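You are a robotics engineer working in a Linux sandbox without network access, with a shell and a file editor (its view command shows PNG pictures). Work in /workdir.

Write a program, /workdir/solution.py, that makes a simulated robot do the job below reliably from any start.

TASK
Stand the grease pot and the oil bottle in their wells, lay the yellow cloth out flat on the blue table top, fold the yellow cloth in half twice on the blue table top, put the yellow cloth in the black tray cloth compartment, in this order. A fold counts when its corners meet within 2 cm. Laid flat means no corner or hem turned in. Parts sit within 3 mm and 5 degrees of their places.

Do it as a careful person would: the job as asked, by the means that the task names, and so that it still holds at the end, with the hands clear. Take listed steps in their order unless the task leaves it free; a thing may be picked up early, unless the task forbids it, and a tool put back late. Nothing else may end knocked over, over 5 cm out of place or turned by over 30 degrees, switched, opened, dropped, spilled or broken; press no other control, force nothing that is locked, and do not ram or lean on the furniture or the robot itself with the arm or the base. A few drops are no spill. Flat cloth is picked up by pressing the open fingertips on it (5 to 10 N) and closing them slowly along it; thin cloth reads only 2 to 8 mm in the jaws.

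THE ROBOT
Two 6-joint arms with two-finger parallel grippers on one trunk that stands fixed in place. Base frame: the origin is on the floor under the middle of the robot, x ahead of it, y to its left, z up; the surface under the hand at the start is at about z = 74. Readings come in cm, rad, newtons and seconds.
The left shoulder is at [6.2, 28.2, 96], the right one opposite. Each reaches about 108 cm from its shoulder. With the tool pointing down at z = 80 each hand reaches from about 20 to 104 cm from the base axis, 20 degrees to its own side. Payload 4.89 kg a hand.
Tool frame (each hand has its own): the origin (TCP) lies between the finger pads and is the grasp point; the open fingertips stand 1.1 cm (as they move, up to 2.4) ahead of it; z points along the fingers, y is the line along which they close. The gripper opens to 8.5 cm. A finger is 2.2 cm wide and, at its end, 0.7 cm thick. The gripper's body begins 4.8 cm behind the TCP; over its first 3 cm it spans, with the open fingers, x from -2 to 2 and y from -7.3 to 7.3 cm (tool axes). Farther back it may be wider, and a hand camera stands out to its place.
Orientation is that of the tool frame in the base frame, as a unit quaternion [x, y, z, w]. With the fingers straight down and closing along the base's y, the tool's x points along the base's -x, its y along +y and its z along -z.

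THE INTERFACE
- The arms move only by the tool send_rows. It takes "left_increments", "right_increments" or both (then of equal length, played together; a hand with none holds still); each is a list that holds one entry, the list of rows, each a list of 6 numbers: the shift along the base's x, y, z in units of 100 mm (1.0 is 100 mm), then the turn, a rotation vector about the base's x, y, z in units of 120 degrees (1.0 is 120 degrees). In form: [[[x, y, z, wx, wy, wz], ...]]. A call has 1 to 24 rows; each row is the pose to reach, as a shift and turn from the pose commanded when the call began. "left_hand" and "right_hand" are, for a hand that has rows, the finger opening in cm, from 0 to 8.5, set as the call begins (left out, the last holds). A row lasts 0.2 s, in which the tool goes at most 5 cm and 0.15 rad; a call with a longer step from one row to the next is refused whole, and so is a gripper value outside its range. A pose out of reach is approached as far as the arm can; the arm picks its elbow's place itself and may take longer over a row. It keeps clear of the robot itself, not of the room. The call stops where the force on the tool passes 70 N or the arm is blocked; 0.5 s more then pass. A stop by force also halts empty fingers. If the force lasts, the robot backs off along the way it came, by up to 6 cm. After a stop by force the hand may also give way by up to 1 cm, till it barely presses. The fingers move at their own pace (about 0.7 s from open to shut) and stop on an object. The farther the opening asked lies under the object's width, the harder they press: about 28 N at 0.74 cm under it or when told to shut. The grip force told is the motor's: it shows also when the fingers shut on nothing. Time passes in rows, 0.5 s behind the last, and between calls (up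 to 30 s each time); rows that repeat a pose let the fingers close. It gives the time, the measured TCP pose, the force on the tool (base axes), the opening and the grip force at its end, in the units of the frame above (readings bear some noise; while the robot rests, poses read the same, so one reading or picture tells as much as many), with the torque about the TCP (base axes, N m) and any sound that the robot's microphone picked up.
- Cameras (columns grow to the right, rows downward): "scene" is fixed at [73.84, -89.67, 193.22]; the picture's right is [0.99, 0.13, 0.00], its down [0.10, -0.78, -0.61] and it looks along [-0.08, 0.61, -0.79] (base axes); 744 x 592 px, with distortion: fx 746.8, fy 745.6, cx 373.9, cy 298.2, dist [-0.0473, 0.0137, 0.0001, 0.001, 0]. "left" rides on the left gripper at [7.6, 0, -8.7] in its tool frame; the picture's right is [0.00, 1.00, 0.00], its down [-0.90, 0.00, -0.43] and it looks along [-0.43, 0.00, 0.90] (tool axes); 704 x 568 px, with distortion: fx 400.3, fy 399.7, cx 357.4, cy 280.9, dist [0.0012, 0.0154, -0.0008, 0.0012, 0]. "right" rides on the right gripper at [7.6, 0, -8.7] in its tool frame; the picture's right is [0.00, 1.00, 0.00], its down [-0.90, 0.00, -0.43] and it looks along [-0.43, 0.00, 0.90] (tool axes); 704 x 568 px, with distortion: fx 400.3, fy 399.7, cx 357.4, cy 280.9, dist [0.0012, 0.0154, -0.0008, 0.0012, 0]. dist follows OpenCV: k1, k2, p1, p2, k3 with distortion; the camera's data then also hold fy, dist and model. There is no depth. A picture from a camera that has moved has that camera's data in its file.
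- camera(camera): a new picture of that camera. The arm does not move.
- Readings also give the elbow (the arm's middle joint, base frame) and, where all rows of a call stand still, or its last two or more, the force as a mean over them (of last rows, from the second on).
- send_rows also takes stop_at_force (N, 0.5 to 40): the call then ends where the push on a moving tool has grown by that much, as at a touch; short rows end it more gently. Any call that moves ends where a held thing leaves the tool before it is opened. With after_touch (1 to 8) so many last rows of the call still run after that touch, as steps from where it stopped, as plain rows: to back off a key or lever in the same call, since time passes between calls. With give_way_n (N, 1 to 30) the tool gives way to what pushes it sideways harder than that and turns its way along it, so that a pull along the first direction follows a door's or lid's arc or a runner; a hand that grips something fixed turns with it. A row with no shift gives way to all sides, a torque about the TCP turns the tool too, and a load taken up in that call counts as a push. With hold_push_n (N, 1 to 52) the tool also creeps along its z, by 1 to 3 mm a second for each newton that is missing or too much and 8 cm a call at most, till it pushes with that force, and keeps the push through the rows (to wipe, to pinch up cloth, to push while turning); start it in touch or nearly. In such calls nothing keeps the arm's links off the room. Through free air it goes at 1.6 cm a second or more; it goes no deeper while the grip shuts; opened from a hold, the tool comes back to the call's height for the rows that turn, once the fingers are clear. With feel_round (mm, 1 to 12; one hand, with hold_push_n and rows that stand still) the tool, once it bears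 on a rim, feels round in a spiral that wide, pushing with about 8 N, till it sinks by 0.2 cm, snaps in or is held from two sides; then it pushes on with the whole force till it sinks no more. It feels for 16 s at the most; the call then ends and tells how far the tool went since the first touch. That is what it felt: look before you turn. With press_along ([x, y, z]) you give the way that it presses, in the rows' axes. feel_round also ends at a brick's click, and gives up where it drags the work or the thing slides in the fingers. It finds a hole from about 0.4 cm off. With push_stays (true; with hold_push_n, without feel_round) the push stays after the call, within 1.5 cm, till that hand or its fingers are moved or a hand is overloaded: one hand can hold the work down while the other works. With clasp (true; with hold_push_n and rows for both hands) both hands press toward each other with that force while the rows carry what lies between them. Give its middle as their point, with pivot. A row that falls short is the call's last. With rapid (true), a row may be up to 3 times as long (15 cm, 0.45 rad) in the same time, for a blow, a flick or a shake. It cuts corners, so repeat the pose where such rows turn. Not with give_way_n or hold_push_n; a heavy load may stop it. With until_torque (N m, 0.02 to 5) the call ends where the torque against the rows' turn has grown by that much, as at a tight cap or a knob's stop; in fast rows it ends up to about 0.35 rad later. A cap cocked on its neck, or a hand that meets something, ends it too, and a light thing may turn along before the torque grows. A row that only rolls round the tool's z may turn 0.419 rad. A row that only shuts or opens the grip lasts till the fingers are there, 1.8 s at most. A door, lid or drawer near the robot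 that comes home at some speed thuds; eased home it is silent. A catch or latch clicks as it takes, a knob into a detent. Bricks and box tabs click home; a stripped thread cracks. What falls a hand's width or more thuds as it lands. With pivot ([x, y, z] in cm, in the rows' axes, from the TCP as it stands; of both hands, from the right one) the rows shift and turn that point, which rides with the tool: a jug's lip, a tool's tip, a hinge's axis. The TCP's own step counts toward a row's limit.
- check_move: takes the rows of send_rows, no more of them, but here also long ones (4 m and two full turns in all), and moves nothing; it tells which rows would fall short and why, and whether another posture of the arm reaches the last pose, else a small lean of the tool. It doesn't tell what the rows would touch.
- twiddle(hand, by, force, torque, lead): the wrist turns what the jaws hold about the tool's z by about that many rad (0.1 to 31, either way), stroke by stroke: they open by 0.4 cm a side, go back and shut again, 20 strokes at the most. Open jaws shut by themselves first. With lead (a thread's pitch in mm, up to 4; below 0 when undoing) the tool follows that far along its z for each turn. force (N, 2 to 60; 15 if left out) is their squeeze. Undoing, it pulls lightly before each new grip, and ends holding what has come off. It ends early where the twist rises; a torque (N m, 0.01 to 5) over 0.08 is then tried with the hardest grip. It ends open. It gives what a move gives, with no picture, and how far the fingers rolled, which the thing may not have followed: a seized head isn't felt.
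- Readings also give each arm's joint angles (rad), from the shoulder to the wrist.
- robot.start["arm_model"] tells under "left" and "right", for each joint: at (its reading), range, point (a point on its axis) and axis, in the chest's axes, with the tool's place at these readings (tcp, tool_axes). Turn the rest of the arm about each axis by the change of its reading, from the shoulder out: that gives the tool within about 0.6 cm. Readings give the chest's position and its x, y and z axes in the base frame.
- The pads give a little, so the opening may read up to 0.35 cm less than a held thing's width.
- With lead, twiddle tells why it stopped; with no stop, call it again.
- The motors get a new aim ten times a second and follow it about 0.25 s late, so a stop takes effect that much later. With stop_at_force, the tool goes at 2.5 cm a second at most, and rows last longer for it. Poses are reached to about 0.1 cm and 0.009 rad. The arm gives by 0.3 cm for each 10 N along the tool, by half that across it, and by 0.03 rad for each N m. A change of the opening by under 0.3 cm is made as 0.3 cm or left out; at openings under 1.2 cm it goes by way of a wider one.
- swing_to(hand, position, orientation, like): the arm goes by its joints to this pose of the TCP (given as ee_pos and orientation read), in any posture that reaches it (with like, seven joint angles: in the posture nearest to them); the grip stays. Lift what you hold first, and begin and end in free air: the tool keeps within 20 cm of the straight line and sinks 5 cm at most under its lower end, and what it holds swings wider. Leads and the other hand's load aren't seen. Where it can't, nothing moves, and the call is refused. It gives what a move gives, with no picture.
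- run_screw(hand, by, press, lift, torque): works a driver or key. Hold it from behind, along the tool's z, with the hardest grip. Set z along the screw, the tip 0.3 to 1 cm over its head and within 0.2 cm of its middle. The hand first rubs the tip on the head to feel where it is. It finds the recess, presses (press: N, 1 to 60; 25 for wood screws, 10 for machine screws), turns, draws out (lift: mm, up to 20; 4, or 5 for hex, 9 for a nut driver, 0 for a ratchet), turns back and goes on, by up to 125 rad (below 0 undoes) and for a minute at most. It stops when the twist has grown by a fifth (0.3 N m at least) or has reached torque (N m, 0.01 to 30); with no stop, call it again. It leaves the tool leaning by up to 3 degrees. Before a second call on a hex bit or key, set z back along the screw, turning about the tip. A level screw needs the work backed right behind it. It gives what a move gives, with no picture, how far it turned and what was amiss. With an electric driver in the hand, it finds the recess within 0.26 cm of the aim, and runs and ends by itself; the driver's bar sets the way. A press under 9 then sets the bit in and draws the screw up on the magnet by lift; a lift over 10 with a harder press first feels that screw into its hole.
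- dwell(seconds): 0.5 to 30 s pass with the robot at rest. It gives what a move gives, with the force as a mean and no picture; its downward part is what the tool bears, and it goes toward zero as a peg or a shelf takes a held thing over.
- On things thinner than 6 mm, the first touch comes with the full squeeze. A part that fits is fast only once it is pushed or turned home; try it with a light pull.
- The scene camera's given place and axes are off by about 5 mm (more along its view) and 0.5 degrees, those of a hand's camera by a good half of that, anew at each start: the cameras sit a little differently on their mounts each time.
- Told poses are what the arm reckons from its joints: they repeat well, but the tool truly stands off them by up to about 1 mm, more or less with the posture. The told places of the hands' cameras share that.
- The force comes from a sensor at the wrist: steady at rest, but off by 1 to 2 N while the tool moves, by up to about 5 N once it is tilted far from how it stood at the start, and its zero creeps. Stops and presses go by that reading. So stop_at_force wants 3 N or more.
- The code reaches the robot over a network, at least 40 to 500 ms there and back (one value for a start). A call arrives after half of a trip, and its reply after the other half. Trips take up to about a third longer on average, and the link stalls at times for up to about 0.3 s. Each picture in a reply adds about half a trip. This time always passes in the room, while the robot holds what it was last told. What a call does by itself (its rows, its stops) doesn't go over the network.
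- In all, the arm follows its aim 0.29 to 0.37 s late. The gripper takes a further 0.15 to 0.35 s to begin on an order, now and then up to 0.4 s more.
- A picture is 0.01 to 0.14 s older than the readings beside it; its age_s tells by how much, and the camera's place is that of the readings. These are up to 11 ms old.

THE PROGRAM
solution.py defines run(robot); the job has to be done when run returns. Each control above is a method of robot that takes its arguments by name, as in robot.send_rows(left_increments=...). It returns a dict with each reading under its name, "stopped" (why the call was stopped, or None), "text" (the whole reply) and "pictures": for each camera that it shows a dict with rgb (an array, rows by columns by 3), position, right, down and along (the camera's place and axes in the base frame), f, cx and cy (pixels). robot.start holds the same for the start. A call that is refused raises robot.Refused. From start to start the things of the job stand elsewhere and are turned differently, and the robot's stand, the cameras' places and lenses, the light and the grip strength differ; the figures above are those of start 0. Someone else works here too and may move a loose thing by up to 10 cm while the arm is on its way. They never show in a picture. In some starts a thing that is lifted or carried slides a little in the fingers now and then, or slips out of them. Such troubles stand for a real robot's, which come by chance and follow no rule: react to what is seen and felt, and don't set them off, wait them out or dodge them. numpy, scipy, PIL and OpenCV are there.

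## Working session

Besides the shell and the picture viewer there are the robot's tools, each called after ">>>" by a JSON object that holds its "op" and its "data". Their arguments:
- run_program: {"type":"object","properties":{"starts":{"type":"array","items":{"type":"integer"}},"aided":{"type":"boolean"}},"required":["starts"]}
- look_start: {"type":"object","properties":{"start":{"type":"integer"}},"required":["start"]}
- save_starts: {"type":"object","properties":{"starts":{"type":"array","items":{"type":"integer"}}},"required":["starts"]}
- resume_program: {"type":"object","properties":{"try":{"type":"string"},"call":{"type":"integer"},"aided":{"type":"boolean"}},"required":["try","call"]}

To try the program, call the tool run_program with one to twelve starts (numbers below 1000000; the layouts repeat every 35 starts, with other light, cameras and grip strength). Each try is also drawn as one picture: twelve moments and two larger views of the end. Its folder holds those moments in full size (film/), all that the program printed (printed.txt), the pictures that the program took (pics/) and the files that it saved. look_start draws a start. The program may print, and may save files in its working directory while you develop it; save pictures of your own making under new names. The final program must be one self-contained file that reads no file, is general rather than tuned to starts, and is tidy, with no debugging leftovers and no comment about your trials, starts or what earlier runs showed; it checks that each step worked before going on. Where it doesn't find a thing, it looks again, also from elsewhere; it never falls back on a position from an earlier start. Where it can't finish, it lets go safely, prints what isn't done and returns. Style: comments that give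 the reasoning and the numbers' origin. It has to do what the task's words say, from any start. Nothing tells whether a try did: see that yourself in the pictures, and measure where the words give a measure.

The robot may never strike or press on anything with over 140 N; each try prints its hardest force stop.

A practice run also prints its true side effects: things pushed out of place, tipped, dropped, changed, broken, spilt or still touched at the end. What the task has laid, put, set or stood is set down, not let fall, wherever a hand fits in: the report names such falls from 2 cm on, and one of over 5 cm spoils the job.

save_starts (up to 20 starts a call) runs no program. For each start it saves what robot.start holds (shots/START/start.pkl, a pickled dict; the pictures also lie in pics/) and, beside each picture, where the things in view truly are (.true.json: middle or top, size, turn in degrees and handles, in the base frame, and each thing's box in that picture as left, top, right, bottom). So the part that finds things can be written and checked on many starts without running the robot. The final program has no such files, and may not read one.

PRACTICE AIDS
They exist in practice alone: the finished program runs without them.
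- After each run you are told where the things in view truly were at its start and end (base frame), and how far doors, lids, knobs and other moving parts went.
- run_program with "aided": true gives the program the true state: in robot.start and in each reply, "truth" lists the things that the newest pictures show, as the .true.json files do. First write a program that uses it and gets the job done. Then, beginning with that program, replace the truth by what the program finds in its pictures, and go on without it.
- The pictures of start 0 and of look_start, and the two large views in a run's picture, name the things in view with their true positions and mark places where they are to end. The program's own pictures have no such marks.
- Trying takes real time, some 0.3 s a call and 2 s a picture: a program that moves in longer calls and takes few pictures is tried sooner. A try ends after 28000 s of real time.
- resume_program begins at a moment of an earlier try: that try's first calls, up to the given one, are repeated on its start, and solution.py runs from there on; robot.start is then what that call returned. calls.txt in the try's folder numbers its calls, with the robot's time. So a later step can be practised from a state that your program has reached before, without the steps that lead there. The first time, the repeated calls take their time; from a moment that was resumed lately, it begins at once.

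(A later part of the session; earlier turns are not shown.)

```bash
cd /workdir; cat dev/e_cloth.py
```

```text
# ---------------------------------------------------------------------------
# Laying the cloth out. It is taken by two corners, hung up taut, and drawn
# down onto the table towards the robot. Where a grip was no true corner, the
# cloth still opens further and shows more corners for the next round.
# ---------------------------------------------------------------------------

CLOTH_SIDE = 31.3  # as it lies, from top views
CLOTH_Z = TABLE_Z + 0.15
EMPTY = 0.085  # shut jaws read under this; one layer reads 0.12 or more
CORNER_GAP = 2.6


def cloth_in(bench, shot, near, size=70, z=CLOTH_Z):
    """The cloth's outline in the shot, or None. The bounds keep the cork top and the bottle out."""
    view = TopView(shot, near, size, z, 10)
    mask = view.hued(*YELLOW) & view.within(bench.low - 4, bench.high - [0, 1.5])
    patches = view.patches(cv2.morphologyEx(mask.astype(np.uint8), cv2.MORPH_OPEN, disc(1)), 60, join=0.4)
    return patches[0] if patches else None


def find_cloth(bench, near, height=46, z=CLOTH_Z):
    """The cloth's whole outline, seen from nearly straight above."""
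    middle = (bench.low + bench.high) / 2
    elsewhere = [middle + offset for offset in ((0, -10), (-12, 15), (15, 10), (0, -25))]
    for attempt in range(7):
        # The picture reaches less far towards the robot than past the fingers.
        shot = bench.look(bench.nearer(near), near - [height / 20, 0], height)
        cloth = cloth_in(bench, shot, near, 90 if attempt else 70, z)
        if cloth is not None and cloth.whole and dist(cloth.middle, near) < 8:
            return cloth
        if cloth is None:
            near, height = elsewhere[attempt % len(elsewhere)], 58
        else:
            near, height = cloth.box.mean(0), height if cloth.whole else min(height + 7, 62)
    raise Trouble("the cloth is not to be seen in full")


def lies_as_seen(bench, hand, cloth, xy):
    """Whether the hand's camera shows no bare table round xy where the outline has cloth."""
    view = TopView(bench.shoot(hand), xy, 30, CLOTH_Z, 4)
    expected = np.zeros(view.seen.shape, np.uint8)
    cv2.fillPoly(expected, [np.round((cloth.outline - view.origin) * view.scale)[:, ::-1].astype(np.int32)], 1)
    margin = 2.5 if cloth.area < 0.8 * CLOTH_SIDE**2 and not is_neat(cloth) else 1.0  # a heap hides table behind it
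    return np.sum((cv2.erode(expected, disc(margin * view.scale)) > 0) & view.hued(185, 230, 0.1)) < 5 * view.scale**2


def evenly(outline, step=0.1):
    """The outline, anticlockwise, in equal steps."""
    ring = outline if cv2.contourArea(outline.astype(np.float32), True) > 0 else outline[::-1]
    ring = np.mean([np.roll(ring, k, axis=0) for k in (-1, 0, 1)], axis=0)
    ring = np.vstack([ring, ring[:1]])
    along = np.r_[0, np.cumsum(np.linalg.norm(np.diff(ring, axis=0), axis=1))]
    marks = np.arange(0, along[-1], step)
    return np.column_stack([np.interp(marks, along, column) for column in ring.T])


def line_through(points):
    """A point on the best line, its direction (from the first point to the last), and the scatter."""
    middle = points.mean(0)
    _, spreads, axes = np.linalg.svd(points - middle, full_matrices=False)
    return middle, axes[0] * np.sign(axes[0] @ (points[-1] - points[0])), spreads[1] / np.sqrt(len(points))


def crossing(a, b):
    """Where two lines from line_through meet."""
    return a[0] + a[1] * ((b[0] - a[0]) @ left_of(b[1])) / (a[1] @ left_of(b[1]))


class Corner(NamedTuple):
    tip: np.ndarray
    inwards: np.ndarray
    doubt: float  # about 1 for a true corner lying flat, 5 or more for a fold


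def corners_of(cloth):
    """The outline's pointed places. A true corner has straight hems at right angles and a sharp tip."""
    ring = evenly(cloth.outline)
    back, ahead = (np.roll(ring, k, axis=0) - ring for k in (20, -20))
    angles = (np.arctan2(back[:, 1], back[:, 0]) - np.arctan2(ahead[:, 1], ahead[:, 0])) % (2 * np.pi)
    corners = []
    for k in np.flatnonzero(angles < 2.45):
        if angles[k] > np.take(angles, range(k - 18, k + 19), mode="wrap").min():
            continue
        hems = [line_through(np.take(ring, k + way * np.arange(5, 36), axis=0, mode="wrap")) for way in (-1, 1)]
        angle = np.arccos(np.clip(hems[0][1] @ hems[1][1], -1, 1))
        blunt = dist(crossing(*hems), ring[k]) if 0.3 < angle < 2.7 else 1.5
        doubt = np.linalg.norm([(angle - np.pi / 2) / 0.14, blunt / 0.22, hems[0][2] / 0.06, hems[1][2] / 0.06])
        corners.append(Corner(ring[k], unit(unit(back[k]) + unit(ahead[k])), float(doubt)))
    # Any bulge will do where no corner can be had.
    for k in np.flatnonzero(angles < 3.1):
        if all(dist(ring[k], corner.tip) > 4 for corner in corners):
            corners.append(Corner(ring[k], unit(left_of(ahead[k] - back[k])), 12.0))
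    return sorted(corners, key=lambda corner: corner.doubt)


class Quadrangle:
    """The four straight sides that fit an outline, and how far it falls short of each corner and strays from each side."""

    def __init__(self, patch):
        ring, lines, dents = evenly(patch.outline), [], []
        box = patch.box if cv2.contourArea(patch.box.astype(np.float32), True) > 0 else patch.box[::-1]
        marks = [np.argmin(np.linalg.norm(ring - corner, axis=1)) for corner in box]
        for a, b in zip(marks, np.roll(marks, -1)):
            points = np.take(ring, np.arange(a, a + max((b - a) % len(ring), 24)), axis=0, mode="wrap")
            points = points[len(points) // 12:-len(points) // 12]
            lines.append(line_through(points))
            dents.append(np.abs((points - lines[-1][0]) @ left_of(lines[-1][1])).max())
        self.corners = np.array([crossing(lines[k - 1], lines[k]) for k in range(4)])  # anticlockwise
        self.middle, self.dents = self.corners.mean(0), np.array(dents)
        self.sides = np.linalg.norm(np.roll(self.corners, -1, axis=0) - self.corners, axis=1)
        self.missing = np.array([max(-patch.depth_of(corner), 0) for corner in self.corners])

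    def facing(self, way):
        """The corners, anticlockwise from the right end of the side that faces this way."""
        sides = np.roll(self.corners, -1, axis=0) - self.corners
        return np.roll(self.corners, -np.argmax([unit(side) @ left_of(way) for side in sides]), axis=0)


def is_neat(cloth):
    return cloth.area > 0.88 * cloth.width * cloth.length


def unevenness(cloth):
    """1 or less where the cloth lies flat: all of it shows, with straight hems and pointed corners."""
    if cloth.area < 0.9 * CLOTH_SIDE**2 or not is_neat(cloth):
        return np.inf
    quad = Quadrangle(cloth)
    log('QUAD', round(cloth.area), quad.sides.round(1), quad.missing.round(1), quad.dents.round(1), 'shear %.1f' % ((dist(*quad.corners[::2]) - dist(*quad.corners[1::2])) / 1.41), own_offsets(quad.corners))  # DEV
    return max(quad.missing.max() / 0.7, quad.dents.max() / 0.7, (CLOTH_SIDE - quad.sides.min()) / 1.0)


def closing_along(direction, prefer):
    """The yaw nearest to prefer at which the jaws close along direction."""
    return prefer + wrap(heading(direction) - np.pi / 2 - prefer, np.pi)


def tips_short(gap):
    """How far open fingertips stand behind shut ones; the fingers swing on 5.7 cm links."""
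    return 5.7 - np.sqrt(5.7**2 - max(gap / 2 - 0.5, 0)**2)


def on_table(hand, xy, yaw):
    """A pinching pose; to reach far it leans only so that both fingertips still touch."""
    p = within_reach(hand, pose(xy, TABLE_Z, yaw), towards(yaw), most=0.5)
    lean = np.linalg.norm(p[4:])
    return raised(p, 1.1 * np.sin(lean))


def press_on(body, grips, gap, push):
    """Sets the open fingertips down and presses with push newtons."""
    lows = {hand: raised(p, -tips_short(gap)) for hand, p in grips.items()}
    body.move({hand: raised(p, 1.5) for hand, p in lows.items()}, speed=3)
    body.move({hand: raised(p, -1) for hand, p in lows.items()}, speed=0.5, stop_at_force=4)
    body.stay(list(grips), 2, hold_push_n=push)


def hover(bench, cloth, grips, gap):
    """Takes the hands over their grips; tells whether the cloth still lies there."""
    bench.travel({hand: raised(p, 10) for hand, p in grips.items()}, dict.fromkeys(grips, gap))
    return all(lies_as_seen(bench, hand, cloth, p[:2]) for hand, p in grips.items())


def holding(body, hands):
    return [hand for hand in hands if body.gap(hand) > EMPTY]


def shut_on_cloth(body, hands):
    """Shuts the pressing fingers; if one hand comes up empty, all let go."""
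    body.set_jaws(dict.fromkeys(hands, 0))
    if min(map(body.squeeze, hands)) < 15:  # the fingertips stick on the table short of the full squeeze
        body.move({hand: raised(body.at(hand), 0.2) for hand in hands})
        body.stay(hands, 4)
    log('PINCH', [(body.gap(hand), body.squeeze(hand)) for hand in hands])  # DEV
    if len(holding(body, hands)) < len(hands):
        body.set_jaws(dict.fromkeys(hands, 2.5))
        return False
    return True


def passable(bench, ways, margin=1.0):
    """Whether the hands' poses are all in reach and clear of the room and of each other."""
    return (all(Arm(hand, p).fits and bench.room(hand, p) > margin for hand, way in ways.items() for p in way)
            and (len(ways) == 1 or min(map(clearance, ways["left"], ways["right"])) > margin))


def pinch_at(corner, partner):
    """Where a corner is pinched, and the line along which the jaws close.

    A true corner is taken square to the hem that leads to its partner, with
    the outer finger just off that hem. Fingers that pull along the hem would
    hold it taut between them, and a pinch on the very tip creases it for good.
    """
    if corner.doubt > 4:
        return corner.tip + 1.5 * corner.inwards, corner.inwards
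    hems = [towards(heading(corner.inwards) + turn) for turn in (-np.pi / 4, np.pi / 4)]
    return corner.tip + CORNER_GAP / 2 * (hems[0] + hems[1]), min(hems, key=lambda hem: hem @ (partner.tip - corner.tip))


class Lay:
    """The way by which two grips hang the cloth up and lay it down, with the hands abreast."""

    HEIGHT = 36  # the hanging cloth is just off the table
    DRAW = 38    # a little more than the cloth's length, so that its far hem is dragged straight

    def __init__(self, bench, cloth, corners, styles):
        """styles gives for each hand the half turns of its wrist, and how far its jaws are askew to the corner."""
        # Nearer in than 44 cm the wrists crowd each other; the knuckles need 9 cm to the wall.
        self.far = min(max(bench.low[0] + 4, 44) + self.DRAW, bench.high[0] - 9)
        self.near = self.far - self.DRAW
        self.tray_side = bench.tray.point([TRAY_LOW, (TRAY_HIGH[0], TRAY_LOW[1])])[:, 1].min()
        across = unit(corners[0].tip - corners[1].tip)
        inwards = left_of(across) * np.sign(left_of(across) @ (cloth.middle - corners[0].tip))
        self.turn = wrap(np.pi / 2 - heading(across))
        self.grips, self.yaws = {}, {}
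        for hand, corner, partner, (half_turns, skew) in zip(HANDS, corners, corners[::-1], styles):
            xy, closing = pinch_at(corner, partner)
            yaw = closing_along(closing, half_turns * np.pi)
            self.grips[hand] = on_table(hand, xy, yaw + skew)
            # In the air the pinched edges are turned to lie along the line between the hands.
            self.yaws[hand] = yaw + wrap(heading(inwards) - heading(closing), np.pi) + self.turn
        self.width = dist(*(p[:2] for p in self.grips.values()))
        self.cost = abs(self.turn) + 4 * sum(abs(skew) for _, skew in styles) + sum(
            0.3 * abs(p[3] - Arm(hand, p).bearing) + 0.5 * abs(self.yaws[hand] + SIDE[hand] * np.pi / 2)
            + 3 * np.linalg.norm(p[4:]) for hand, p in self.grips.items())

    def middle_y(self, width):
        """The fold that follows needs some room between the cloth and the tray."""
        return self.tray_side - max(22.75, width / 2 + 5)

    def abreast(self, width, stations):
        """Both hands' poses at these (x, height), so far apart."""
        return {hand: [within_reach(hand, pose((x, self.middle_y(width) + SIDE[hand] * width / 2), TABLE_Z + z, self.yaws[hand]))
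                       for x, z in stations] for hand in HANDS}

    def up(self):
        start = np.mean([p[:2] for p in self.grips.values()], axis=0)
        end, ways = np.array([self.far - 8, self.middle_y(self.width)]), {hand: [] for hand in HANDS}
        for share in np.linspace(0, 1, 9)[1:]:
            turned = np.clip((share - 0.25) / 0.75, 0, 1)
            across = towards(np.pi / 2 - self.turn * (1 - turned)) * (self.width / 2 - min(1, 4 * share))
            for hand, grip in self.grips.items():
                ways[hand].append(within_reach(hand, pose(
                    start + turned * (end - start) + SIDE[hand] * across, TABLE_Z + self.HEIGHT * min(1, 1.6 * share),
                    grip[3] + turned * (self.yaws[hand] - grip[3]))))
        return ways

    def down(self, width):
        return self.abreast(width, [(self.far, 33), (self.far - 5, 27), ((self.far + self.near) / 2, 15.5),
                                    (self.near + 6, 4), (self.near, 0.6)])

    def possible(self, bench):
        return (all(bench.room(hand, p, CORNER_GAP) > 0.1 and Arm(hand, p).fits for hand, p in self.grips.items())
                and clearance(*self.grips.values()) > 1 and passable(bench, self.down(29)) and passable(bench, self.up()))


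def plan_lay(bench, cloth, tried):
    """The lay by the likeliest pair of neighbouring corners that the hands can take. tried holds pairs of places."""
    pairs = []
    for a, b in itertools.combinations(corners_of(cloth)[:14], 2):
        span = dist(a.tip, b.tip)
        again = sum(all(min(dist(corner.tip, xy) for xy in places) < 3.5 for corner in (a, b)) for places in tried)
        if span > 12:
            doubt = np.log(max(a.doubt, 1.5) * max(b.doubt, 1.5))
            pairs.append((doubt - min(span, 31) / 20 + 2 * (span > CLOTH_SIDE + 1.5) + 1.2 * again, a, b))
    for cost, a, b in sorted(pairs, key=lambda pair: pair[0]):
        styles = list(itertools.product((-1, 0, 1), (-0.5, 0, 0.5)))
        lays = [Lay(bench, cloth, order, both) for order in ((a, b), (b, a)) for both in itertools.product(styles, repeat=2)]
        for lay in sorted(lays, key=lambda lay: lay.cost):
            if lay.possible(bench):
                log('PAIR', round(cost, 2), [(c.tip.round(1).tolist(), round(c.doubt, 1), nearest_own(c.tip)) for c in (a, b)], round(lay.turn, 1))  # DEV
                return lay
    return None


def spread(bench, lay):
    """Hangs the pinched cloth up, draws it taut and lays it down; gives the places where it was let go."""
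    body = bench.body
    body.follow(lay.up(), speed=3)
    if len(holding(body, HANDS)) == 2:
        body.follow(lay.abreast(lay.width, [(lay.far - 8, lay.HEIGHT)]), speed=3)
        body.follow(lay.abreast(42, [(lay.far - 8, lay.HEIGHT)]), speed=0.5, stop_at_force=3.5)
    width = dist(*(body.at(hand)[:2] for hand in HANDS)) - 0.8  # slack, so that the hem is not stretched
    log('TAUT', round(width + 0.8, 1), [body.gap(hand) for hand in HANDS])  # DEV
    hands, down = holding(body, HANDS), lay.down(width)
    if len(hands) == 1:  # the other has lost its hold: this one lays the cloth down alone, clear of the tray
        hand = hands[0]
        bench.travel({other(hand): PARK[other(hand)]})
        down = {hand: lay.down(0)[hand]}
    if hands:
        body.move({hand: way[0] for hand, way in down.items()}, speed=2)
        body.follow({hand: way[1:] for hand, way in down.items()}, speed=2.5)
        # The pinched edges stay standing unless the inner fingers smooth them outwards.
        body.set_jaws(dict.fromkeys(down, 2))
        body.follow({hand: [raised(way[-1], -0.27) - [back, 0, 0, 0, 0, 0] for back in (0, 4.5)]
                     for hand, way in down.items()}, speed=0.6)
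    return [way[-1][:2] for way in down.values()]


def lay_flat(bench, near):
    """Lays the cloth out; gives its outline."""
    body, tried, unmoved = bench.body, [], None
    for round_ in range(12):
        cloth = find_cloth(bench, near)
        log('CLOTH', round(cloth.area), cloth_truth(), [(round(c.doubt, 1), nearest_own(c.tip)) for c in corners_of(cloth) if c.doubt != 12])  # DEV
        near = cloth.middle
        if unevenness(cloth) <= 1 + 0.15 * max(round_ - 3, 0):
            return cloth
        lay = plan_lay(bench, cloth, tried)
        if lay is None:
            raise Trouble("no two corners of the cloth can be reached")
        if not hover(bench, cloth, lay.grips, CORNER_GAP) and (unmoved is None or dist(unmoved, near) > 1):
            unmoved = near
            continue
        press_on(body, lay.grips, CORNER_GAP, 6)
        if shut_on_cloth(body, HANDS):
            tried = [spread(bench, lay)]
            near = np.mean(tried[0], axis=0) + [14, 0]
        else:
            tried.append([p[:2] for p in lay.grips.values()])
    raise Trouble("the cloth does not come to lie flat")
```

```bash
cd /workdir; cat dev/f_fold.py; cat dev/t_all.py
```

```text
# ---------------------------------------------------------------------------
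# Folding. The cloth is pinched along the line of the fold and lifted, so that
# both halves hang side by side with their corners together; then it is drawn
# down onto the table, crease first.
# ---------------------------------------------------------------------------

HALF = CLOTH_SIDE / 2


def drape(grips, ends, way, hang, lean):
    """The poses by which grips lay down a cloth that hangs so far under them, moving along way to ends (x, y, yaw)."""
    stations = [(hang + 7, hang + 2.5, 0), (hang + 5, hang - 0.3, 0), (hang + 1.4, hang - 2.5, 0.1),
                (0.4 * hang, 0.45 * hang, 0.7), (1.5, 2.7, 1), (0, 1.5, 1)]  # way left, height, share of the lean
    return {hand: [within_reach(hand, p) for p in [raised(grip, hang + 2.5)] + [
        pose(ends[hand][:2] - back * way, TABLE_Z + z, ends[hand][2], -share * lean * way) for back, z, share in stations]]
        for hand, grip in grips.items()}


def askew(ways, lean):
    """How far the fingers lean off their way at the end of a drape, for the sake of reach."""
    return max(dist(poses[-1][4:], lean) for poses in ways.values())


def lay_down(body, ways, way, opening):
    """Follows the poses from drape and draws the fingers off the crease; tells whether they held it to the end."""
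    body.move({hand: poses[0] for hand, poses in ways.items()}, speed=1.5)
    body.move({hand: poses[1] for hand, poses in ways.items()}, speed=2)
    body.stay(list(ways), 3)  # the cloth stops swinging
    body.follow({hand: poses[2:] for hand, poses in ways.items()}, speed=1.5)
    held = len(holding(body, ways)) == len(ways)
    body.set_jaws(dict.fromkeys(ways, opening))
    body.follow({hand: [body.at(hand) + [*(out * way), up, 0, 0, 0] for out, up in ((4, 0.7), (4.7, 8))] for hand in ways}, speed=2)
    return held


def beside_tray(bench, along, away):
    """The place so far along the tray from the compartment's middle, and so far from its right wall."""
    return bench.tray.point((along, TRAY_LOW[1] - away))


def fold_across(bench, cloth):
    """The first fold, with both hands; gives where the folded cloth should lie, or None if nothing was folded."""
    body, gap = bench.body, 3.5
    far_right, far_left, near_left, near_right = Quadrangle(cloth).facing(bench.tray.axes[0])
    hems = {"left": (far_left + near_left) / 2, "right": (far_right + near_right) / 2}
    line = unit(hems["left"] - hems["right"])
    # 4.5 cm in from the side hems, the crease sags no more between the hands than beside them.
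    grips = {hand: on_table(hand, hems[hand] - SIDE[hand] * 4.5 * line, closing_along(left_of(line), -SIDE[hand] * np.pi / 2))
             for hand in HANDS}
    width = dist(*(p[:2] for p in grips.values()))
    plans = []
    for along, turn, sign, lean in itertools.product(range(-15, 16, 5), (0, -0.3, -0.6), DEV['signs'], (0.7, 0.5)):
        middle, way = beside_tray(bench, along, 22.75), towards(bench.tray.turn + turn)
        # The fingers end 1.6 cm inside the crease.
        ends = {hand: [*(middle + sign * (HALF / 2 - 1.6) * way + SIDE[hand] * width / 2 * left_of(way)),
                       closing_along(way, grips[hand][3])] for hand in HANDS}
        ways = drape(grips, ends, sign * way, HALF - gap / 2, lean)
        swept = np.array([middle + sign * x * way + y * left_of(way) for x in (-15, 8) for y in (-HALF, HALF)])
        if np.all((swept > bench.low) & (swept < bench.high - 8)) and bench.tray.clearance(swept).min() > 1 and passable(bench, ways):
            cost = abs(along) / 10 + 8 * askew(ways, -sign * lean * way) + 3 * abs(turn) - 6 * lean + 1.5 * (sign != DEV['signs'][0])
            plans.append((cost, middle, sign * way, ways, (along, turn, sign, lean)))
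    if not plans:
        raise Trouble("the first fold is out of reach")
    _, middle, way, ways, what = min(plans, key=lambda plan: plan[0])
    log('FOLD1 plan', what, [np.round(w[-1][4:], 2).tolist() for w in ways.values()], [p[4:].round(2).tolist() for p in grips.values()])  # DEV
    if not hover(bench, cloth, grips, gap):
        return None
    press_on(body, grips, gap, 6)
    if not shut_on_cloth(body, HANDS):
        return None
    lay_down(body, ways, way, 1.4)
    return middle


def gather(body, grips, widest, narrowest, step):
    """Closes the fingers step by step while they keep pressing, so that they drag both layers."""
    press_on(body, grips, widest, 7)
    for gap in np.linspace(widest, narrowest, int(np.ceil((widest - narrowest) / step)) + 1)[1:]:
        body.stay(list(grips), 2, dict.fromkeys(grips, gap), hold_push_n=7)


def fold_along(bench, cloth):
    """The second fold, with one hand; gives where the packet should lie, or None if nothing was folded."""
    body, gap, first = bench.body, 8.0, 4.0
    across = bench.tray.axes[1]
    quad = Quadrangle(cloth)
    corners = quad.facing(across)
    line = unit(corners[:2].mean(0) - corners[2:].mean(0))
    # The half that lands on top falls 0.8 cm short; the grip allows for it.
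    xy = quad.middle - 0.4 * line
    for along, hand in itertools.product((0, -5, 5, -10), HANDS):
        grips = {hand: on_table(hand, xy, closing_along(line, 0))}
        nose = beside_tray(bench, along, 15.2)  # room for the fingers that are to take it from there
        ends = {hand: [*(nose - 4 * across), closing_along(across, 0)]}
        ways = drape(grips, ends, across, HALF - (gap + first) / 2 + 0.3, 0.6)
        if passable(bench, ways) and not grips[hand][4:].any() and askew(ways, -0.6 * across) < 0.05:
            break
    else:
        raise Trouble("the second fold is out of reach")
    log('FOLD2 plan', along, hand)  # DEV
    bench.travel({other(hand): PARK[other(hand)]})
    if not hover(bench, cloth, grips, gap):
        return None
    # Two strokes heap up a ridge so tall that the inner layer is gripped too.
    gather(body, grips, gap, gap - first, 1.3)
    body.move({hand: raised(body.at(hand), 1.5)})
    body.set_jaws({hand: gap})
    gather(body, grips, gap, 1.5, 1.3)
    if shut_on_cloth(body, [hand]):
        lay_down(body, ways, across, 1.8)
    return nose - HALF / 2 * across


# ---------------------------------------------------------------------------
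# Putting the packet away. Pinched from above it would open, so one hand pins
# it while the other slides a finger under its folded edge, the nose; by that
# it is drawn over the tray's wall.
# ---------------------------------------------------------------------------

BITE = 3.6  # how far the fingers reach over and under the nose


def take_by_nose(bench, cloth):
    """Grips the packet's nose with the left hand; gives the way in which the nose points, or None."""
    body, lean, gap, pin_gap = bench.body, 0.85, 3.0, 5.0
    quad = Quadrangle(cloth)
    corners = quad.facing(bench.tray.axes[1])
    out = -left_of(unit(corners[1] - corners[0]))
    offsets = cloth.outline - quad.middle
    nose = quad.middle + out * np.max(offsets[np.abs(offsets @ left_of(out)) < 1.5] @ out)
    pin = within_reach("right", pose(nose - 6 * out, TABLE_Z, closing_along(left_of(out), heading(out)), 0.3 * out))

    def wedge(inside, z=TABLE_Z, aside=0.0):
        """The pose with the lower finger's outer edge so far under the nose, at height z."""
        reach, short = gap / 2 + 0.7, tips_short(gap)
        return pose(nose + aside * left_of(out) - (inside + reach * np.cos(lean) + short * np.sin(lean)) * out,
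                    z + reach * np.sin(lean) - short * np.cos(lean), closing_along(out, 0), -lean * out)

    bench.travel({"right": raised(pin, 10), "left": wedge(-4, TABLE_Z + 8)}, {"right": pin_gap, "left": gap})
    if not lies_as_seen(bench, "left", cloth, nose):
        return None
    body.move({"right": raised(pin, 3 - tips_short(pin_gap))})
    body.move({"right": raised(pin, -1.5)}, speed=0.5, stop_at_force=4)
    body.stay(["right"], 2, hold_push_n=4, push_stays=True)
    body.move({"left": wedge(-2, TABLE_Z + 1)})
    body.move({"left": wedge(-2, TABLE_Z - 1)}, speed=0.5, stop_at_force=3)
    z = body.at("left")[2] - wedge(-2, 0)[2] + 0.05
    # Sawing from side to side, the finger works its way under the nose instead of pushing it.
    body.follow({"left": [wedge(-2, z)] + [wedge(inside, z, 0.9 * (-1)**k * (0 < k < 12))
                                           for k, inside in enumerate(np.linspace(-0.7, BITE, 13))]}, speed=0.5)
    body.set_jaws({"left": 1.5})
    body.set_jaws({"left": 0})
    log('WEDGED', body.gap('left'), body.squeeze('left'))  # DEV
    bench.travel({"right": PARK["right"]})
    return out


def draw_into_tray(bench, out):
    """Draws the packet by its raised nose over the wall, with its open corners trailing, and lets go."""
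    body, across, tail = bench.body, bench.tray.axes[1], HALF - BITE
    start = body.at("left")
    yaw = closing_along(across, start[3])
    stations = [(4, 5, 0.85), (1 - tail, 5, 0.85), (-1 - tail, 4.5, 0.8), (-2.85 - tail, 1.9, 0.7)]  # from the wall, height, lean
    body.follow({"left": [start + [*(0.3 * out), 1.5, 0, 0, 0], pose(start[:2] + 3 * out, TABLE_Z + 5, start[3], start[4:])]
                 + [pose(beside_tray(bench, 0, away), TABLE_Z + z, yaw, -lean * across) for away, z, lean in stations]}, speed=1)
    body.picture('left', 'down'); stack('down')  # DEV
    body.set_jaws({"left": 2.5})
    off = body.at("left") + [*(1.5 * across), 0.5, 0, 0, 0]
    backwards = np.r_[-axes_of(off)[:, 2], 0, 0, 0]
    body.follow({"left": [off, off + 5 * backwards, raised(off + 6 * backwards, 5)]}, speed=1)
def main(robot):
    bench = Bench(Body(robot)); DEV['bench'] = bench; DEV['signs'] = [(1, -1), (-1, 1)][START() % 2]
    bench.calibrate()
    for part in PARTS: stand_in_well(bench, part)
    log('PARTS DONE')
    cloth = lay_flat(bench, (bench.low + bench.high) / 2 + [-5, -3]); log('FLAT DONE')
    c = np.array(cloth_truth()[0]); fr, fl, nl, nr = DEV['order'] = [int(np.argmin(np.linalg.norm(c[:, :2] - q, axis=1))) for q in Quadrangle(cloth).facing(np.array([1.0, 0]))]
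    for _ in range(3):
        near = fold_across(bench, cloth)
        if near is not None: break
        cloth = find_cloth(bench, cloth.middle)
    cloth = find_cloth(bench, near, 38, TABLE_Z + 0.3); c = np.array(cloth_truth()[0]); shape('1', cloth)
    log('FOLD1', (c[nl] - c[fl]).round(1), (c[nr] - c[fr]).round(1))
    near = fold_along(bench, cloth)
    cloth = find_cloth(bench, near, 28, TABLE_Z + 0.5); shape('2', cloth); stack('fold2')
    if max(corner_gaps().values()) > 6: return
    out = take_by_nose(bench, cloth); draw_into_tray(bench, out)
    cloth = find_cloth(bench, bench.tray.origin, 28, TRAY_FLOOR + 0.5); shape('end', cloth); stack('end')
    log('IN TRAY', ((cloth.outline - bench.tray.origin) @ bench.tray.axes.T).min(0).round(1), ((cloth.outline - bench.tray.origin) @ bench.tray.axes.T).max(0).round(1))
def run(robot): stage(main, robot)
```

```bash
cd /workdir; cat dev/b_vision.py dev/c_bench.py; cat dev/dbg.py
```

```text
# ---------------------------------------------------------------------------
# Seeing. All measuring is done with the hands' cameras, in top views: pictures
# redrawn as they fall on a level plane of known height.
# ---------------------------------------------------------------------------

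TABLE_Z = 74.0
CAMERA_AT = np.array([7.6, 0.0, -8.7])  # tool frame
SIGHT = unit([-0.21, 0.0, 0.98])        # middle of the picture's part above the fingers


def viewpoint(hand, xy, height, yaw=0.0):
    """A pose from which the hand's camera, so high over the table, looks at xy."""
    target = np.append(xy, TABLE_Z)
    outwards = unit(target[:2] - ARM_FOOT[:2] * [1, SIDE[hand]])
    for angle in np.arange(0, 0.9, 0.05):
        p = pose((0, 0), 0, yaw, angle * outwards)
        tool = axes_of(p)
        ray = tool @ SIGHT
        p[:3] = target + ray * height / ray[2] - tool @ CAMERA_AT + TIP * tool[:, 2]
        if Arm(hand, p).stretch <= LONGEST - 1:
            break
    return p


class Shot:
    """A hand camera's picture with its geometry."""

    def __init__(self, picture, hand_pose, gap, mount):
        self.rgb = np.asarray(picture["rgb"], np.uint8)
        self.told_axes = np.array([picture["right"], picture["down"], picture["along"]], float)
        self.told_place = np.array(picture["position"], float)
        self.lens = np.array([[picture["f"], 0, picture["cx"]], [0, picture["fy"], picture["cy"]], [0, 0, 1]])
        self.distortion = np.array(picture["dist"], float)
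        self.remount(mount)
        self.free = self.past_fingers(hand_pose, gap)

    def remount(self, mount):
        """Allows for the camera's true seat: a shift and a turn in its own axes."""
        self.place = self.told_place + mount[:3] @ self.told_axes
        self.axes = cv2.Rodrigues(mount[3:])[0] @ self.told_axes

    def pixels(self, points):
        x, y, depth = np.moveaxis((np.asarray(points) - self.place) @ self.axes.T, -1, 0)
        x, y = (np.clip(v / np.maximum(depth, 1e-3), -3, 3) for v in (x, y))
        k1, k2, p1, p2, k3 = self.distortion
        r2 = x * x + y * y
        swell = 1 + r2 * (k1 + r2 * (k2 + r2 * k3))
        bent = np.stack([x * swell + 2 * p1 * x * y + p2 * (r2 + 2 * x * x),
                         y * swell + 2 * p2 * x * y + p1 * (r2 + 2 * y * y)], axis=-1)
        return bent * self.lens.diagonal()[:2] + self.lens[:2, 2]

    def on_level(self, pixels, z):
        """Where the pixels' rays meet the height z."""
        flat = cv2.undistortPoints(np.asarray(pixels, float).reshape(-1, 1, 2), self.lens, self.distortion)[:, 0]
        rays = np.column_stack([flat, np.ones(len(flat))]) @ self.axes
        return (self.place + rays * ((z - self.place[2]) / rays[:, 2:]))[:, :2]

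    def past_fingers(self, hand_pose, gap):
        """The pixels that the hand itself does not cover, from slightly generous boxes round its parts."""
        inner = gap / 2 - 0.3
        parts = [[(x, y, z) for x in (-3.9, 3.9) for y in (-4.5, 4.5) for z in (-6.0, -8)]]
        for side in (-1, 1):
            parts.append([(x, side * y, z) for x in (-1.4, 1.4) for y in (inner, inner + 1.8) for z in (2.6 - gap / 7, -3)])
            parts.append([(x, side * y, z) for x in (-2.0, 2.0) for y, z in
                          ((inner, -2.4), (inner + 2.2, -2.0), (7.2, -6), (2.0, -6))])
        free = np.ones(self.rgb.shape[:2], np.uint8)
        for corners in parts:
            outline = self.pixels(tcp_of(hand_pose) + np.array(corners) @ axes_of(hand_pose).T)
            cv2.fillConvexPoly(free, cv2.convexHull(outline.astype(np.int32)), 0)
        return free


class TopView:
    """A square of a shot as it falls on the height z; rows run along x, columns along y."""

    def __init__(self, shot, middle, size, z, scale):
        self.shot, self.scale = shot, scale
        self.origin = np.asarray(middle, float) - size / 2
        steps = np.arange(int(size * scale)) / scale
        x, y = np.meshgrid(self.origin[0] + steps, self.origin[1] + steps, indexing="ij")
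        where = shot.pixels(np.dstack([x, y, np.full(x.shape, z)])).astype(np.float32)
        smooth = cv2.GaussianBlur(shot.rgb.astype(np.float32) / 255, (0, 0), 0.7)
        self.rgb = cv2.remap(smooth, where, None, cv2.INTER_LINEAR, borderMode=cv2.BORDER_REPLICATE)
        self.seen = cv2.remap(shot.free, where, None, cv2.INTER_NEAREST) > 0
        self.hue, self.colour, self.light = cv2.split(cv2.cvtColor(self.rgb, cv2.COLOR_RGB2HSV))
        self.x, self.y = x, y

    def hued(self, low, high, colour, light=0.12):
        """The places whose hue lies from low to high degrees, at this saturation or more."""
        return self.seen & ((self.hue - low) % 360 < high - low) & (self.colour > colour) & (self.light > light)

    def within(self, low, high):
        return (self.x > low[0]) & (self.x < high[0]) & (self.y > low[1]) & (self.y < high[1])

    def patches(self, mask, least, join=0.0):
        """The patches of mask of at least this area, largest first; gaps narrower than join are bridged."""
        mask = mask.astype(np.uint8)
        if join:
            mask = cv2.morphologyEx(mask, cv2.MORPH_CLOSE, disc(join / 2 * self.scale))
        hidden = cv2.dilate((~self.seen).astype(np.uint8), disc(2), borderValue=1)
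        found = [Patch(self.origin + c[:, 0, ::-1] / self.scale, not hidden[c[:, 0, 1], c[:, 0, 0]].any())
                 for c in cv2.findContours(mask, cv2.RETR_EXTERNAL, cv2.CHAIN_APPROX_NONE)[0]
                 if cv2.contourArea(c) >= least * self.scale**2]
        return sorted(found, key=lambda patch: -patch.area)


def disc(radius):
    return cv2.getStructuringElement(cv2.MORPH_ELLIPSE, (2 * int(radius) + 1,) * 2)


class Patch:
    """An outline on the level of a top view; whole tells that none of it is out of sight."""

    def __init__(self, outline, whole=True):
        self.outline, self.whole = np.asarray(outline, float), whole
        self.points = self.outline.astype(np.float32)
        moments = cv2.moments(self.points)
        self.area = moments["m00"]
        self.middle = np.array([moments["m10"], moments["m01"]]) / max(self.area, 1e-9)
        self.box = cv2.boxPoints(cv2.minAreaRect(self.points)).astype(float)
        self.width, self.length = sorted(dist(self.box[1], corner) for corner in self.box[[0, 2]])

    def depth_of(self, xy):
        """How far inside the outline xy lies."""
        return cv2.pointPolygonTest(self.points, (float(xy[0]), float(xy[1])), True)


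# ---------------------------------------------------------------------------
# The bench: the blue top, the tray on it, and how the cameras truly sit.
# The tray's measures were taken from top views; x runs from its wells to its
# cloth compartment, and the origin is the middle of its CLOTH label.
# ---------------------------------------------------------------------------

TOP_SIZE = np.array([69.0, 72.4])
TRAY_FLOOR, TRAY_RIM = TABLE_Z + 0.4, TABLE_Z + 3.0
TRAY_LOW, TRAY_HIGH = np.array([-17.7, -10.75]), np.array([11.3, 10.75])
COMPARTMENT = np.array([21.6, 20.6])
LABEL_SIZES = {"CLOTH": (7.1, 2.1), "GREASE": (4.4, 1.4)}
GREASE_LABEL = np.array([-14.35, 7.62])
YELLOW = (33, 68, 0.33, 0.15)  # hue from, hue to, least saturation, least brightness


def labels_in(shot, near, size=44):
    """The middles of the tray's CLOTH and GREASE labels, if the shot shows both in full."""
    view = TopView(shot, near, size, TRAY_FLOOR, 16)
    ground = cv2.morphologyEx(cv2.blur(view.light, (5, 5)), cv2.MORPH_OPEN, np.ones((53, 53), np.uint8))
    white = view.seen & (view.colour < 0.3) & (view.light > 1.6 * ground)
    slips = [p for p in view.patches(white, 3, join=0.3) if p.whole]
    like = [[p.box.mean(0) for p in slips if abs(p.length - length) < 0.35 and abs(p.width - width) < 0.3]
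            for length, width in LABEL_SIZES.values()]
    for pair in itertools.product(*like):
        if abs(dist(*pair) - np.linalg.norm(GREASE_LABEL)) < 0.5:
            return np.array(pair)
    return None


class Tray:
    def __init__(self, origin, turn):
        self.origin, self.turn = origin, turn
        self.axes = np.array([towards(turn), left_of(towards(turn))])

    @classmethod
    def from_labels(cls, labels):
        """The GREASE label, next to the wells, gives the place; both give the turn."""
        turn = wrap(heading(labels[1] - labels[0]) - heading(GREASE_LABEL))
        return cls(labels[1] - cls(np.zeros(2), turn).point(GREASE_LABEL), turn)

    def point(self, xy):
        return self.origin + np.asarray(xy) @ self.axes

    def clearance(self, xy):
        """How far outside the tray the points xy lie."""
        local = (np.asarray(xy) - self.origin) @ self.axes.T
        return np.max(np.maximum(TRAY_LOW - local, local - TRAY_HIGH), axis=-1)


def fit_mounts(sightings):
    """Each camera's true seat, the tray, and the worst misfit, from (hand, shot, labels) taken from several sides.

    A seat is off by about 0.25 cm and 0.005 rad (robot data); an arm by 0.05 cm.
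    """
    pixels = [shot.pixels(np.column_stack([labels, [TRAY_FLOOR] * 2])) for _, shot, labels in sightings]
    usual = np.tile([0.25, 0.25, 0.45, 0.005, 0.005, 0.005], 2)

    def unpack(guess):
        return dict(zip(HANDS, (guess[:12] * usual).reshape(2, 6))), Tray(guess[12:14], guess[14])

    def misfit(guess):
        (mounts, tray), errors = unpack(guess), [guess[:12]]
        for (hand, shot, _), seen in zip(sightings, pixels):
            shot.remount(mounts[hand])
            errors.append((shot.on_level(seen, TRAY_FLOOR) - tray.point([(0, 0), GREASE_LABEL])).ravel() / 0.05)
        return np.concatenate(errors)

    first = Tray.from_labels(sightings[0][2])
    best = least_squares(misfit, np.r_[np.zeros(12), first.origin, first.turn], loss="soft_l1").x
    return *unpack(best), np.abs(misfit(best)[12:]).max() * 0.05


def blue_top_in(shots):
    """The blue top's least and greatest x and y, and the middle of the tray on it; None if not all is seen."""
    views = [TopView(shot, (70, -10), 130, TABLE_Z, 4) for shot in shots]
    blue_votes = 0
    for view in views:
        # Against the top's own colourfulness, since a camera's cast can tint greys blue.
        bluish, chroma = view.hued(185, 230, 0.1), view.colour * view.light
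        blue_votes = blue_votes + (bluish & (chroma > (0.35 * np.percentile(chroma[bluish], 80) if bluish.any() else 1)))
    voters = np.sum([view.seen for view in views], axis=0)
    blue = blue_votes > voters / 2.5
    tops = view.patches(cv2.morphologyEx(blue.astype(np.uint8), cv2.MORPH_OPEN, np.ones((11, 11), np.uint8)), 1500)
    if not tops:
        return None
    low, high = tops[0].outline.min(0), tops[0].outline.max(0)
    if np.abs(high - low - TOP_SIZE).max() > 3:
        return None
    rest = (voters > 0) & view.within(low, high) & ~blue & ~np.any([view.hued(*YELLOW) & (view.light > 0.4) for view in views], axis=0)
    trays = view.patches(cv2.morphologyEx(rest.astype(np.uint8), cv2.MORPH_OPEN, disc(10)), 300)
    return (low, high, trays[0].middle) if trays else None


# Out of the other arm's way and of its camera's sight.
PARK = {hand: pose((35, 52 * SIDE[hand]), TABLE_Z + 38, 0.3 * SIDE[hand]) for hand in HANDS}
TRAVEL_Z = TABLE_Z + 12  # over the tallest thing on the top, the bottle in its well


def other(hand):
    return HANDS[hand == "left"]


class Bench:
    """What the robot knows of the room, and the moves through free air that depend on it."""

    def __init__(self, body):
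        self.body = body
        self.mounts = {hand: np.zeros(6) for hand in HANDS}
        self.low = self.high = self.tray = None
        self.posts = {}  # upright things by name: (xy, radius, top)

    def room(self, hand, p, gap=None, but=None):
        """The least gap between an arm at pose p and the room; with gap, its fingers count too."""
        balls = Arm(hand, p).balls()
        least = min(np.min(self.high[0] - balls[:, 0] - balls[:, 3]), np.min(balls[:, 2] - balls[:, 3] - TABLE_Z))
        if gap is not None:
            balls = np.vstack([balls, fingers_at(p, gap)])
        blocks = [(np.linalg.norm(balls[:, :2] - xy, axis=1) - radius, top)
                  for name, (xy, radius, top) in self.posts.items() if name != but]
        for aside, top in blocks + [(self.tray.clearance(balls[:, :2]), TRAY_RIM)]:
            least = min(least, np.min(np.hypot(np.maximum(aside, 0), np.maximum(balls[:, 2] - top, 0)) - balls[:, 3]))
        return float(least)

    def ways_to(self, goals):
        """Each hand's poses up, across and down to its goal, and the least gap between the arms on the way."""
        ways = {}
        for hand in HANDS:
            now = self.body.at(hand)
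            ends = [raised(p, max(TRAVEL_Z - p[2], 0)) for p in (now, goals.get(hand, now))]
            across = [within_reach(hand, p) for p in between(*ends, 8)[:-1]]
            ways[hand] = [ends[0], *across, ends[1], goals[hand]] if hand in goals else [now] * 10
        return {hand: ways[hand] for hand in goals}, min(map(clearance, ways["left"], ways["right"]))

    def travel(self, goals, jaws=None):
        """Takes empty hands to their goals. Where the arms would meet, they first go aside."""
        if self.ways_to(goals)[1] < 1.5:
            for hand in sorted(HANDS, key=lambda hand: hand in goals):
                if hand not in goals or self.ways_to(goals)[1] < 1.5:
                    self.body.follow(self.ways_to({hand: PARK[hand]})[0])
        if not self.body.follow(self.ways_to(goals)[0], jaws=jaws) and not self.body.move(goals, 2, jaws):
            raise Trouble("an arm is held up on its way")

    def shoot(self, hand):
        return Shot(self.body.picture(hand), self.body.at(hand), self.body.gap(hand), self.mounts[hand])

    def look(self, hand, xy, height, yaw=0.0):
        self.travel({hand: viewpoint(hand, xy, height, yaw), other(hand): PARK[other(hand)]}, {hand: OPEN})
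        return self.shoot(hand)

    def nearer(self, xy):
        return min(HANDS, key=lambda hand: dist(xy, ARM_FOOT[:2] * [1, SIDE[hand]]))

    def survey(self):
        """Finds the blue top from high up, with more views till all of it is seen; gives the tray's rough middle."""
        shots = []
        for x, spread in ((39, 26), (60, 24), (34, 38), (72, 36)):
            self.travel({hand: viewpoint(hand, (x, spread * SIDE[hand] - 6), 62) for hand in HANDS}, dict.fromkeys(HANDS, OPEN))
            shots += [self.shoot(hand) for hand in HANDS]
            found = blue_top_in(shots)
            if found:
                self.low, self.high, tray_middle = found
                return tray_middle
        raise Trouble("the blue top with the tray is not to be seen")

    def calibrate(self):
        """Fits the cameras' seats to the tray's labels, seen from several sides and heights."""
        for _ in range(3):
            near, sightings = self.survey(), []
            for hand in HANDS:
                bearing = Arm(hand, pose(near, TRAVEL_Z)).bearing
                for turn, height in ((-1.9, 34), (-0.8, 46), (0.0, 30), (0.9, 42), (1.9, 32)):
                    shot = self.look(hand, near, height, bearing + turn)
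                    labels = labels_in(shot, near)
                    if labels is not None:
                        near = labels.mean(0)
                        sightings.append((hand, shot, labels))
            if all(sum(seen[0] == hand for seen in sightings) >= 3 for hand in HANDS):
                mounts, tray, worst = fit_mounts(sightings)
                log('CALIB', len(sightings), tray.origin.round(2), round(tray.turn, 3), round(worst, 2), self.low.round(1), self.high.round(1))  # DEV
                if worst < 0.25:  # else the tray was moved meanwhile
                    self.mounts, self.tray = mounts, tray
                    return
        raise Trouble("the tray's labels are not to be made out")

    def find_tray(self, hand, yaw=0.0):
        """Measures the tray anew, since it stands loose; gives the shot."""
        near = self.tray.point(GREASE_LABEL / 2)
        for height, turn in ((30, 0), (42, 0), (48, 1.0), (48, -1.0)):
            shot = self.look(hand, near, height, turn or yaw)
            labels = labels_in(shot, near)
            if labels is not None:
                self.tray = Tray.from_labels(labels)
                return shot
            if height == 42:
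                near = self.survey()
        raise Trouble("the tray's labels are not to be made out")
# ---- development only -------------------------------------------------------
import os, pickle, time
_T0 = time.time(); _N = [0]; TRUTH = {}; DEV = {}
def START(): return int(os.getcwd().split('start')[-1].split('_')[0])
def _remember(reply):
    for t in reply.get('truth') or []: TRUTH[t['name']] = t
def cloth_truth():
    c = TRUTH.get('yellow cloth')
    return None if c is None else (c['own_corners'], c['lies_open'], c['top_z'])
def corner_gaps():
    c = np.array(TRUTH['yellow cloth']['own_corners'])
    return {f'{i}{j}': round(dist(c[i], c[j]), 1) for i in range(4) for j in range(i + 1, 4)}
_LOG = open('log.txt', 'w')
def log(*a): print(*a, file=_LOG, flush=True)
_print = print
def print(*a, **k):
    if 'file' not in k: _print(*a, file=_LOG, flush=True)
    _print(*a, **k)
_send, _picture = Body.send, Body.picture
def send(self, rows, jaws=None, **options):
    _send(self, rows, jaws, **options)
    L = self.readings; _N[0] += 1
    s = ' | '.join(f"{h[0]} {np.round(self.at(h), 2).tolist()} F{L[h+'_contact_force']} g{L[h+'_finger_gap']}/{L[h+'_grasp_force']}" for h in rows)
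    log(f"   #{_N[0]} [{time.time()-_T0:5.0f}] t={L['time_s']} n={len(next(iter(rows.values())))} {jaws or ''} {options or ''} {s}", (L['stopped'] or '')[:110])
    extra = [l for l in L['text'].split('\n') if not l.startswith(('time_s', 'left_', 'right_', 'chest', 'left joints', 'right joints', 'truth')) and l.strip() and l != L['stopped']]
    extra = [l for l in extra if not l.startswith('stops so far')]
    if extra: log('      TEXT:', ' / '.join(extra)[:500])
def picture(self, camera, tag=''):
    r = self.robot.camera(camera=camera); _N[0] += 1
    TRUTH.pop('yellow cloth', None); _remember(r)
    P = r['pictures'][camera]
    rec = dict(pic={k: v for k, v in P.items() if k != 'rgb'}, png=cv2.imencode('.png', np.asarray(P['rgb'], np.uint8))[1], truth=r.get('truth'), reply={k: v for k, v in self.readings.items() if k not in ('pictures', 'truth', 'text')})
    if 'bench' in DEV and camera in HANDS: rec['mount'] = DEV['bench'].mounts[camera]; rec['bench'] = dict(low=DEV['bench'].low, high=DEV['bench'].high, tray=DEV['bench'].tray and vars(DEV['bench'].tray))
    if not tag:
        import inspect
        tag = '-'.join(f.function for f in inspect.stack()[1:5] if f.function not in ('shoot', 'look', 'view', 'run', '<module>', '<dictcomp>', '<listcomp>'))
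    pickle.dump(rec, open(f'p{_N[0]:03d}_{camera}_{tag}.pkl', 'wb'))
    log(f'   #{_N[0]} PIC {camera} {tag}', cloth_truth() or '')
    return P
Body.send, Body.picture = send, picture
def nearest_own(xy):
    c = cloth_truth()
    if c is None: return None
    d = [dist(p[:2], xy) for p in c[0]]; k = int(np.argmin(d))
    return f'{k}:{d[k]:.1f}'
def restore(robot, run):
    "the bench as it was in an earlier try"
    import glob
    body = Body(robot); body.readings = robot.dwell(seconds=0.5); bench = Bench(body); DEV['bench'] = bench
    for h in HANDS:
        d = pickle.load(open(sorted(glob.glob(f'/workdir/runs/{run}/p*_{h}_*.pkl'))[-1], 'rb')); bench.mounts[h] = d['mount']
    bench.low, bench.high = d['bench']['low'], d['bench']['high']; bench.tray = Tray(d['bench']['tray']['origin'], d['bench']['tray']['turn'])
    for p in PARTS: bench.posts[p.name] = (bench.tray.point(p.well), p.width / 2, TRAY_FLOOR + p.height)
    return bench
def stage(f, *a):
    try: return f(*a)
    except Exception:
        import traceback; log(traceback.format_exc()); print('EXC', traceback.format_exc()[-90:])
def own_offsets(quad):
    "true corners against the fitted quadrangle: distance and height"
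    c = np.array(cloth_truth()[0]); out = []
    for q in quad:
        k = int(np.argmin(np.linalg.norm(c[:, :2] - q, axis=1))); out.append(f'{k}:{dist(c[k, :2], q):.1f}/{c[k, 2] - 74.1:.1f}')
    return ' '.join(out)
def stack(tag):
    if not cloth_truth(): return
    c = np.array(cloth_truth()[0]); m = c.mean(0); xy = max(dist(p[:2], q[:2]) for p in c for q in c)
    log('STACK', tag, '3d', max(corner_gaps().values()), 'xy', round(xy, 1), [(k, (c[k] - [m[0], m[1], 74.1]).round(1).tolist()) for k in DEV.get('order', range(4))])
def shape(tag, cloth):
    q = Quadrangle(cloth); log('SHAPE', tag, round(cloth.area), q.sides.round(1), q.missing.round(1), q.dents.round(1), q.middle.round(1))
```

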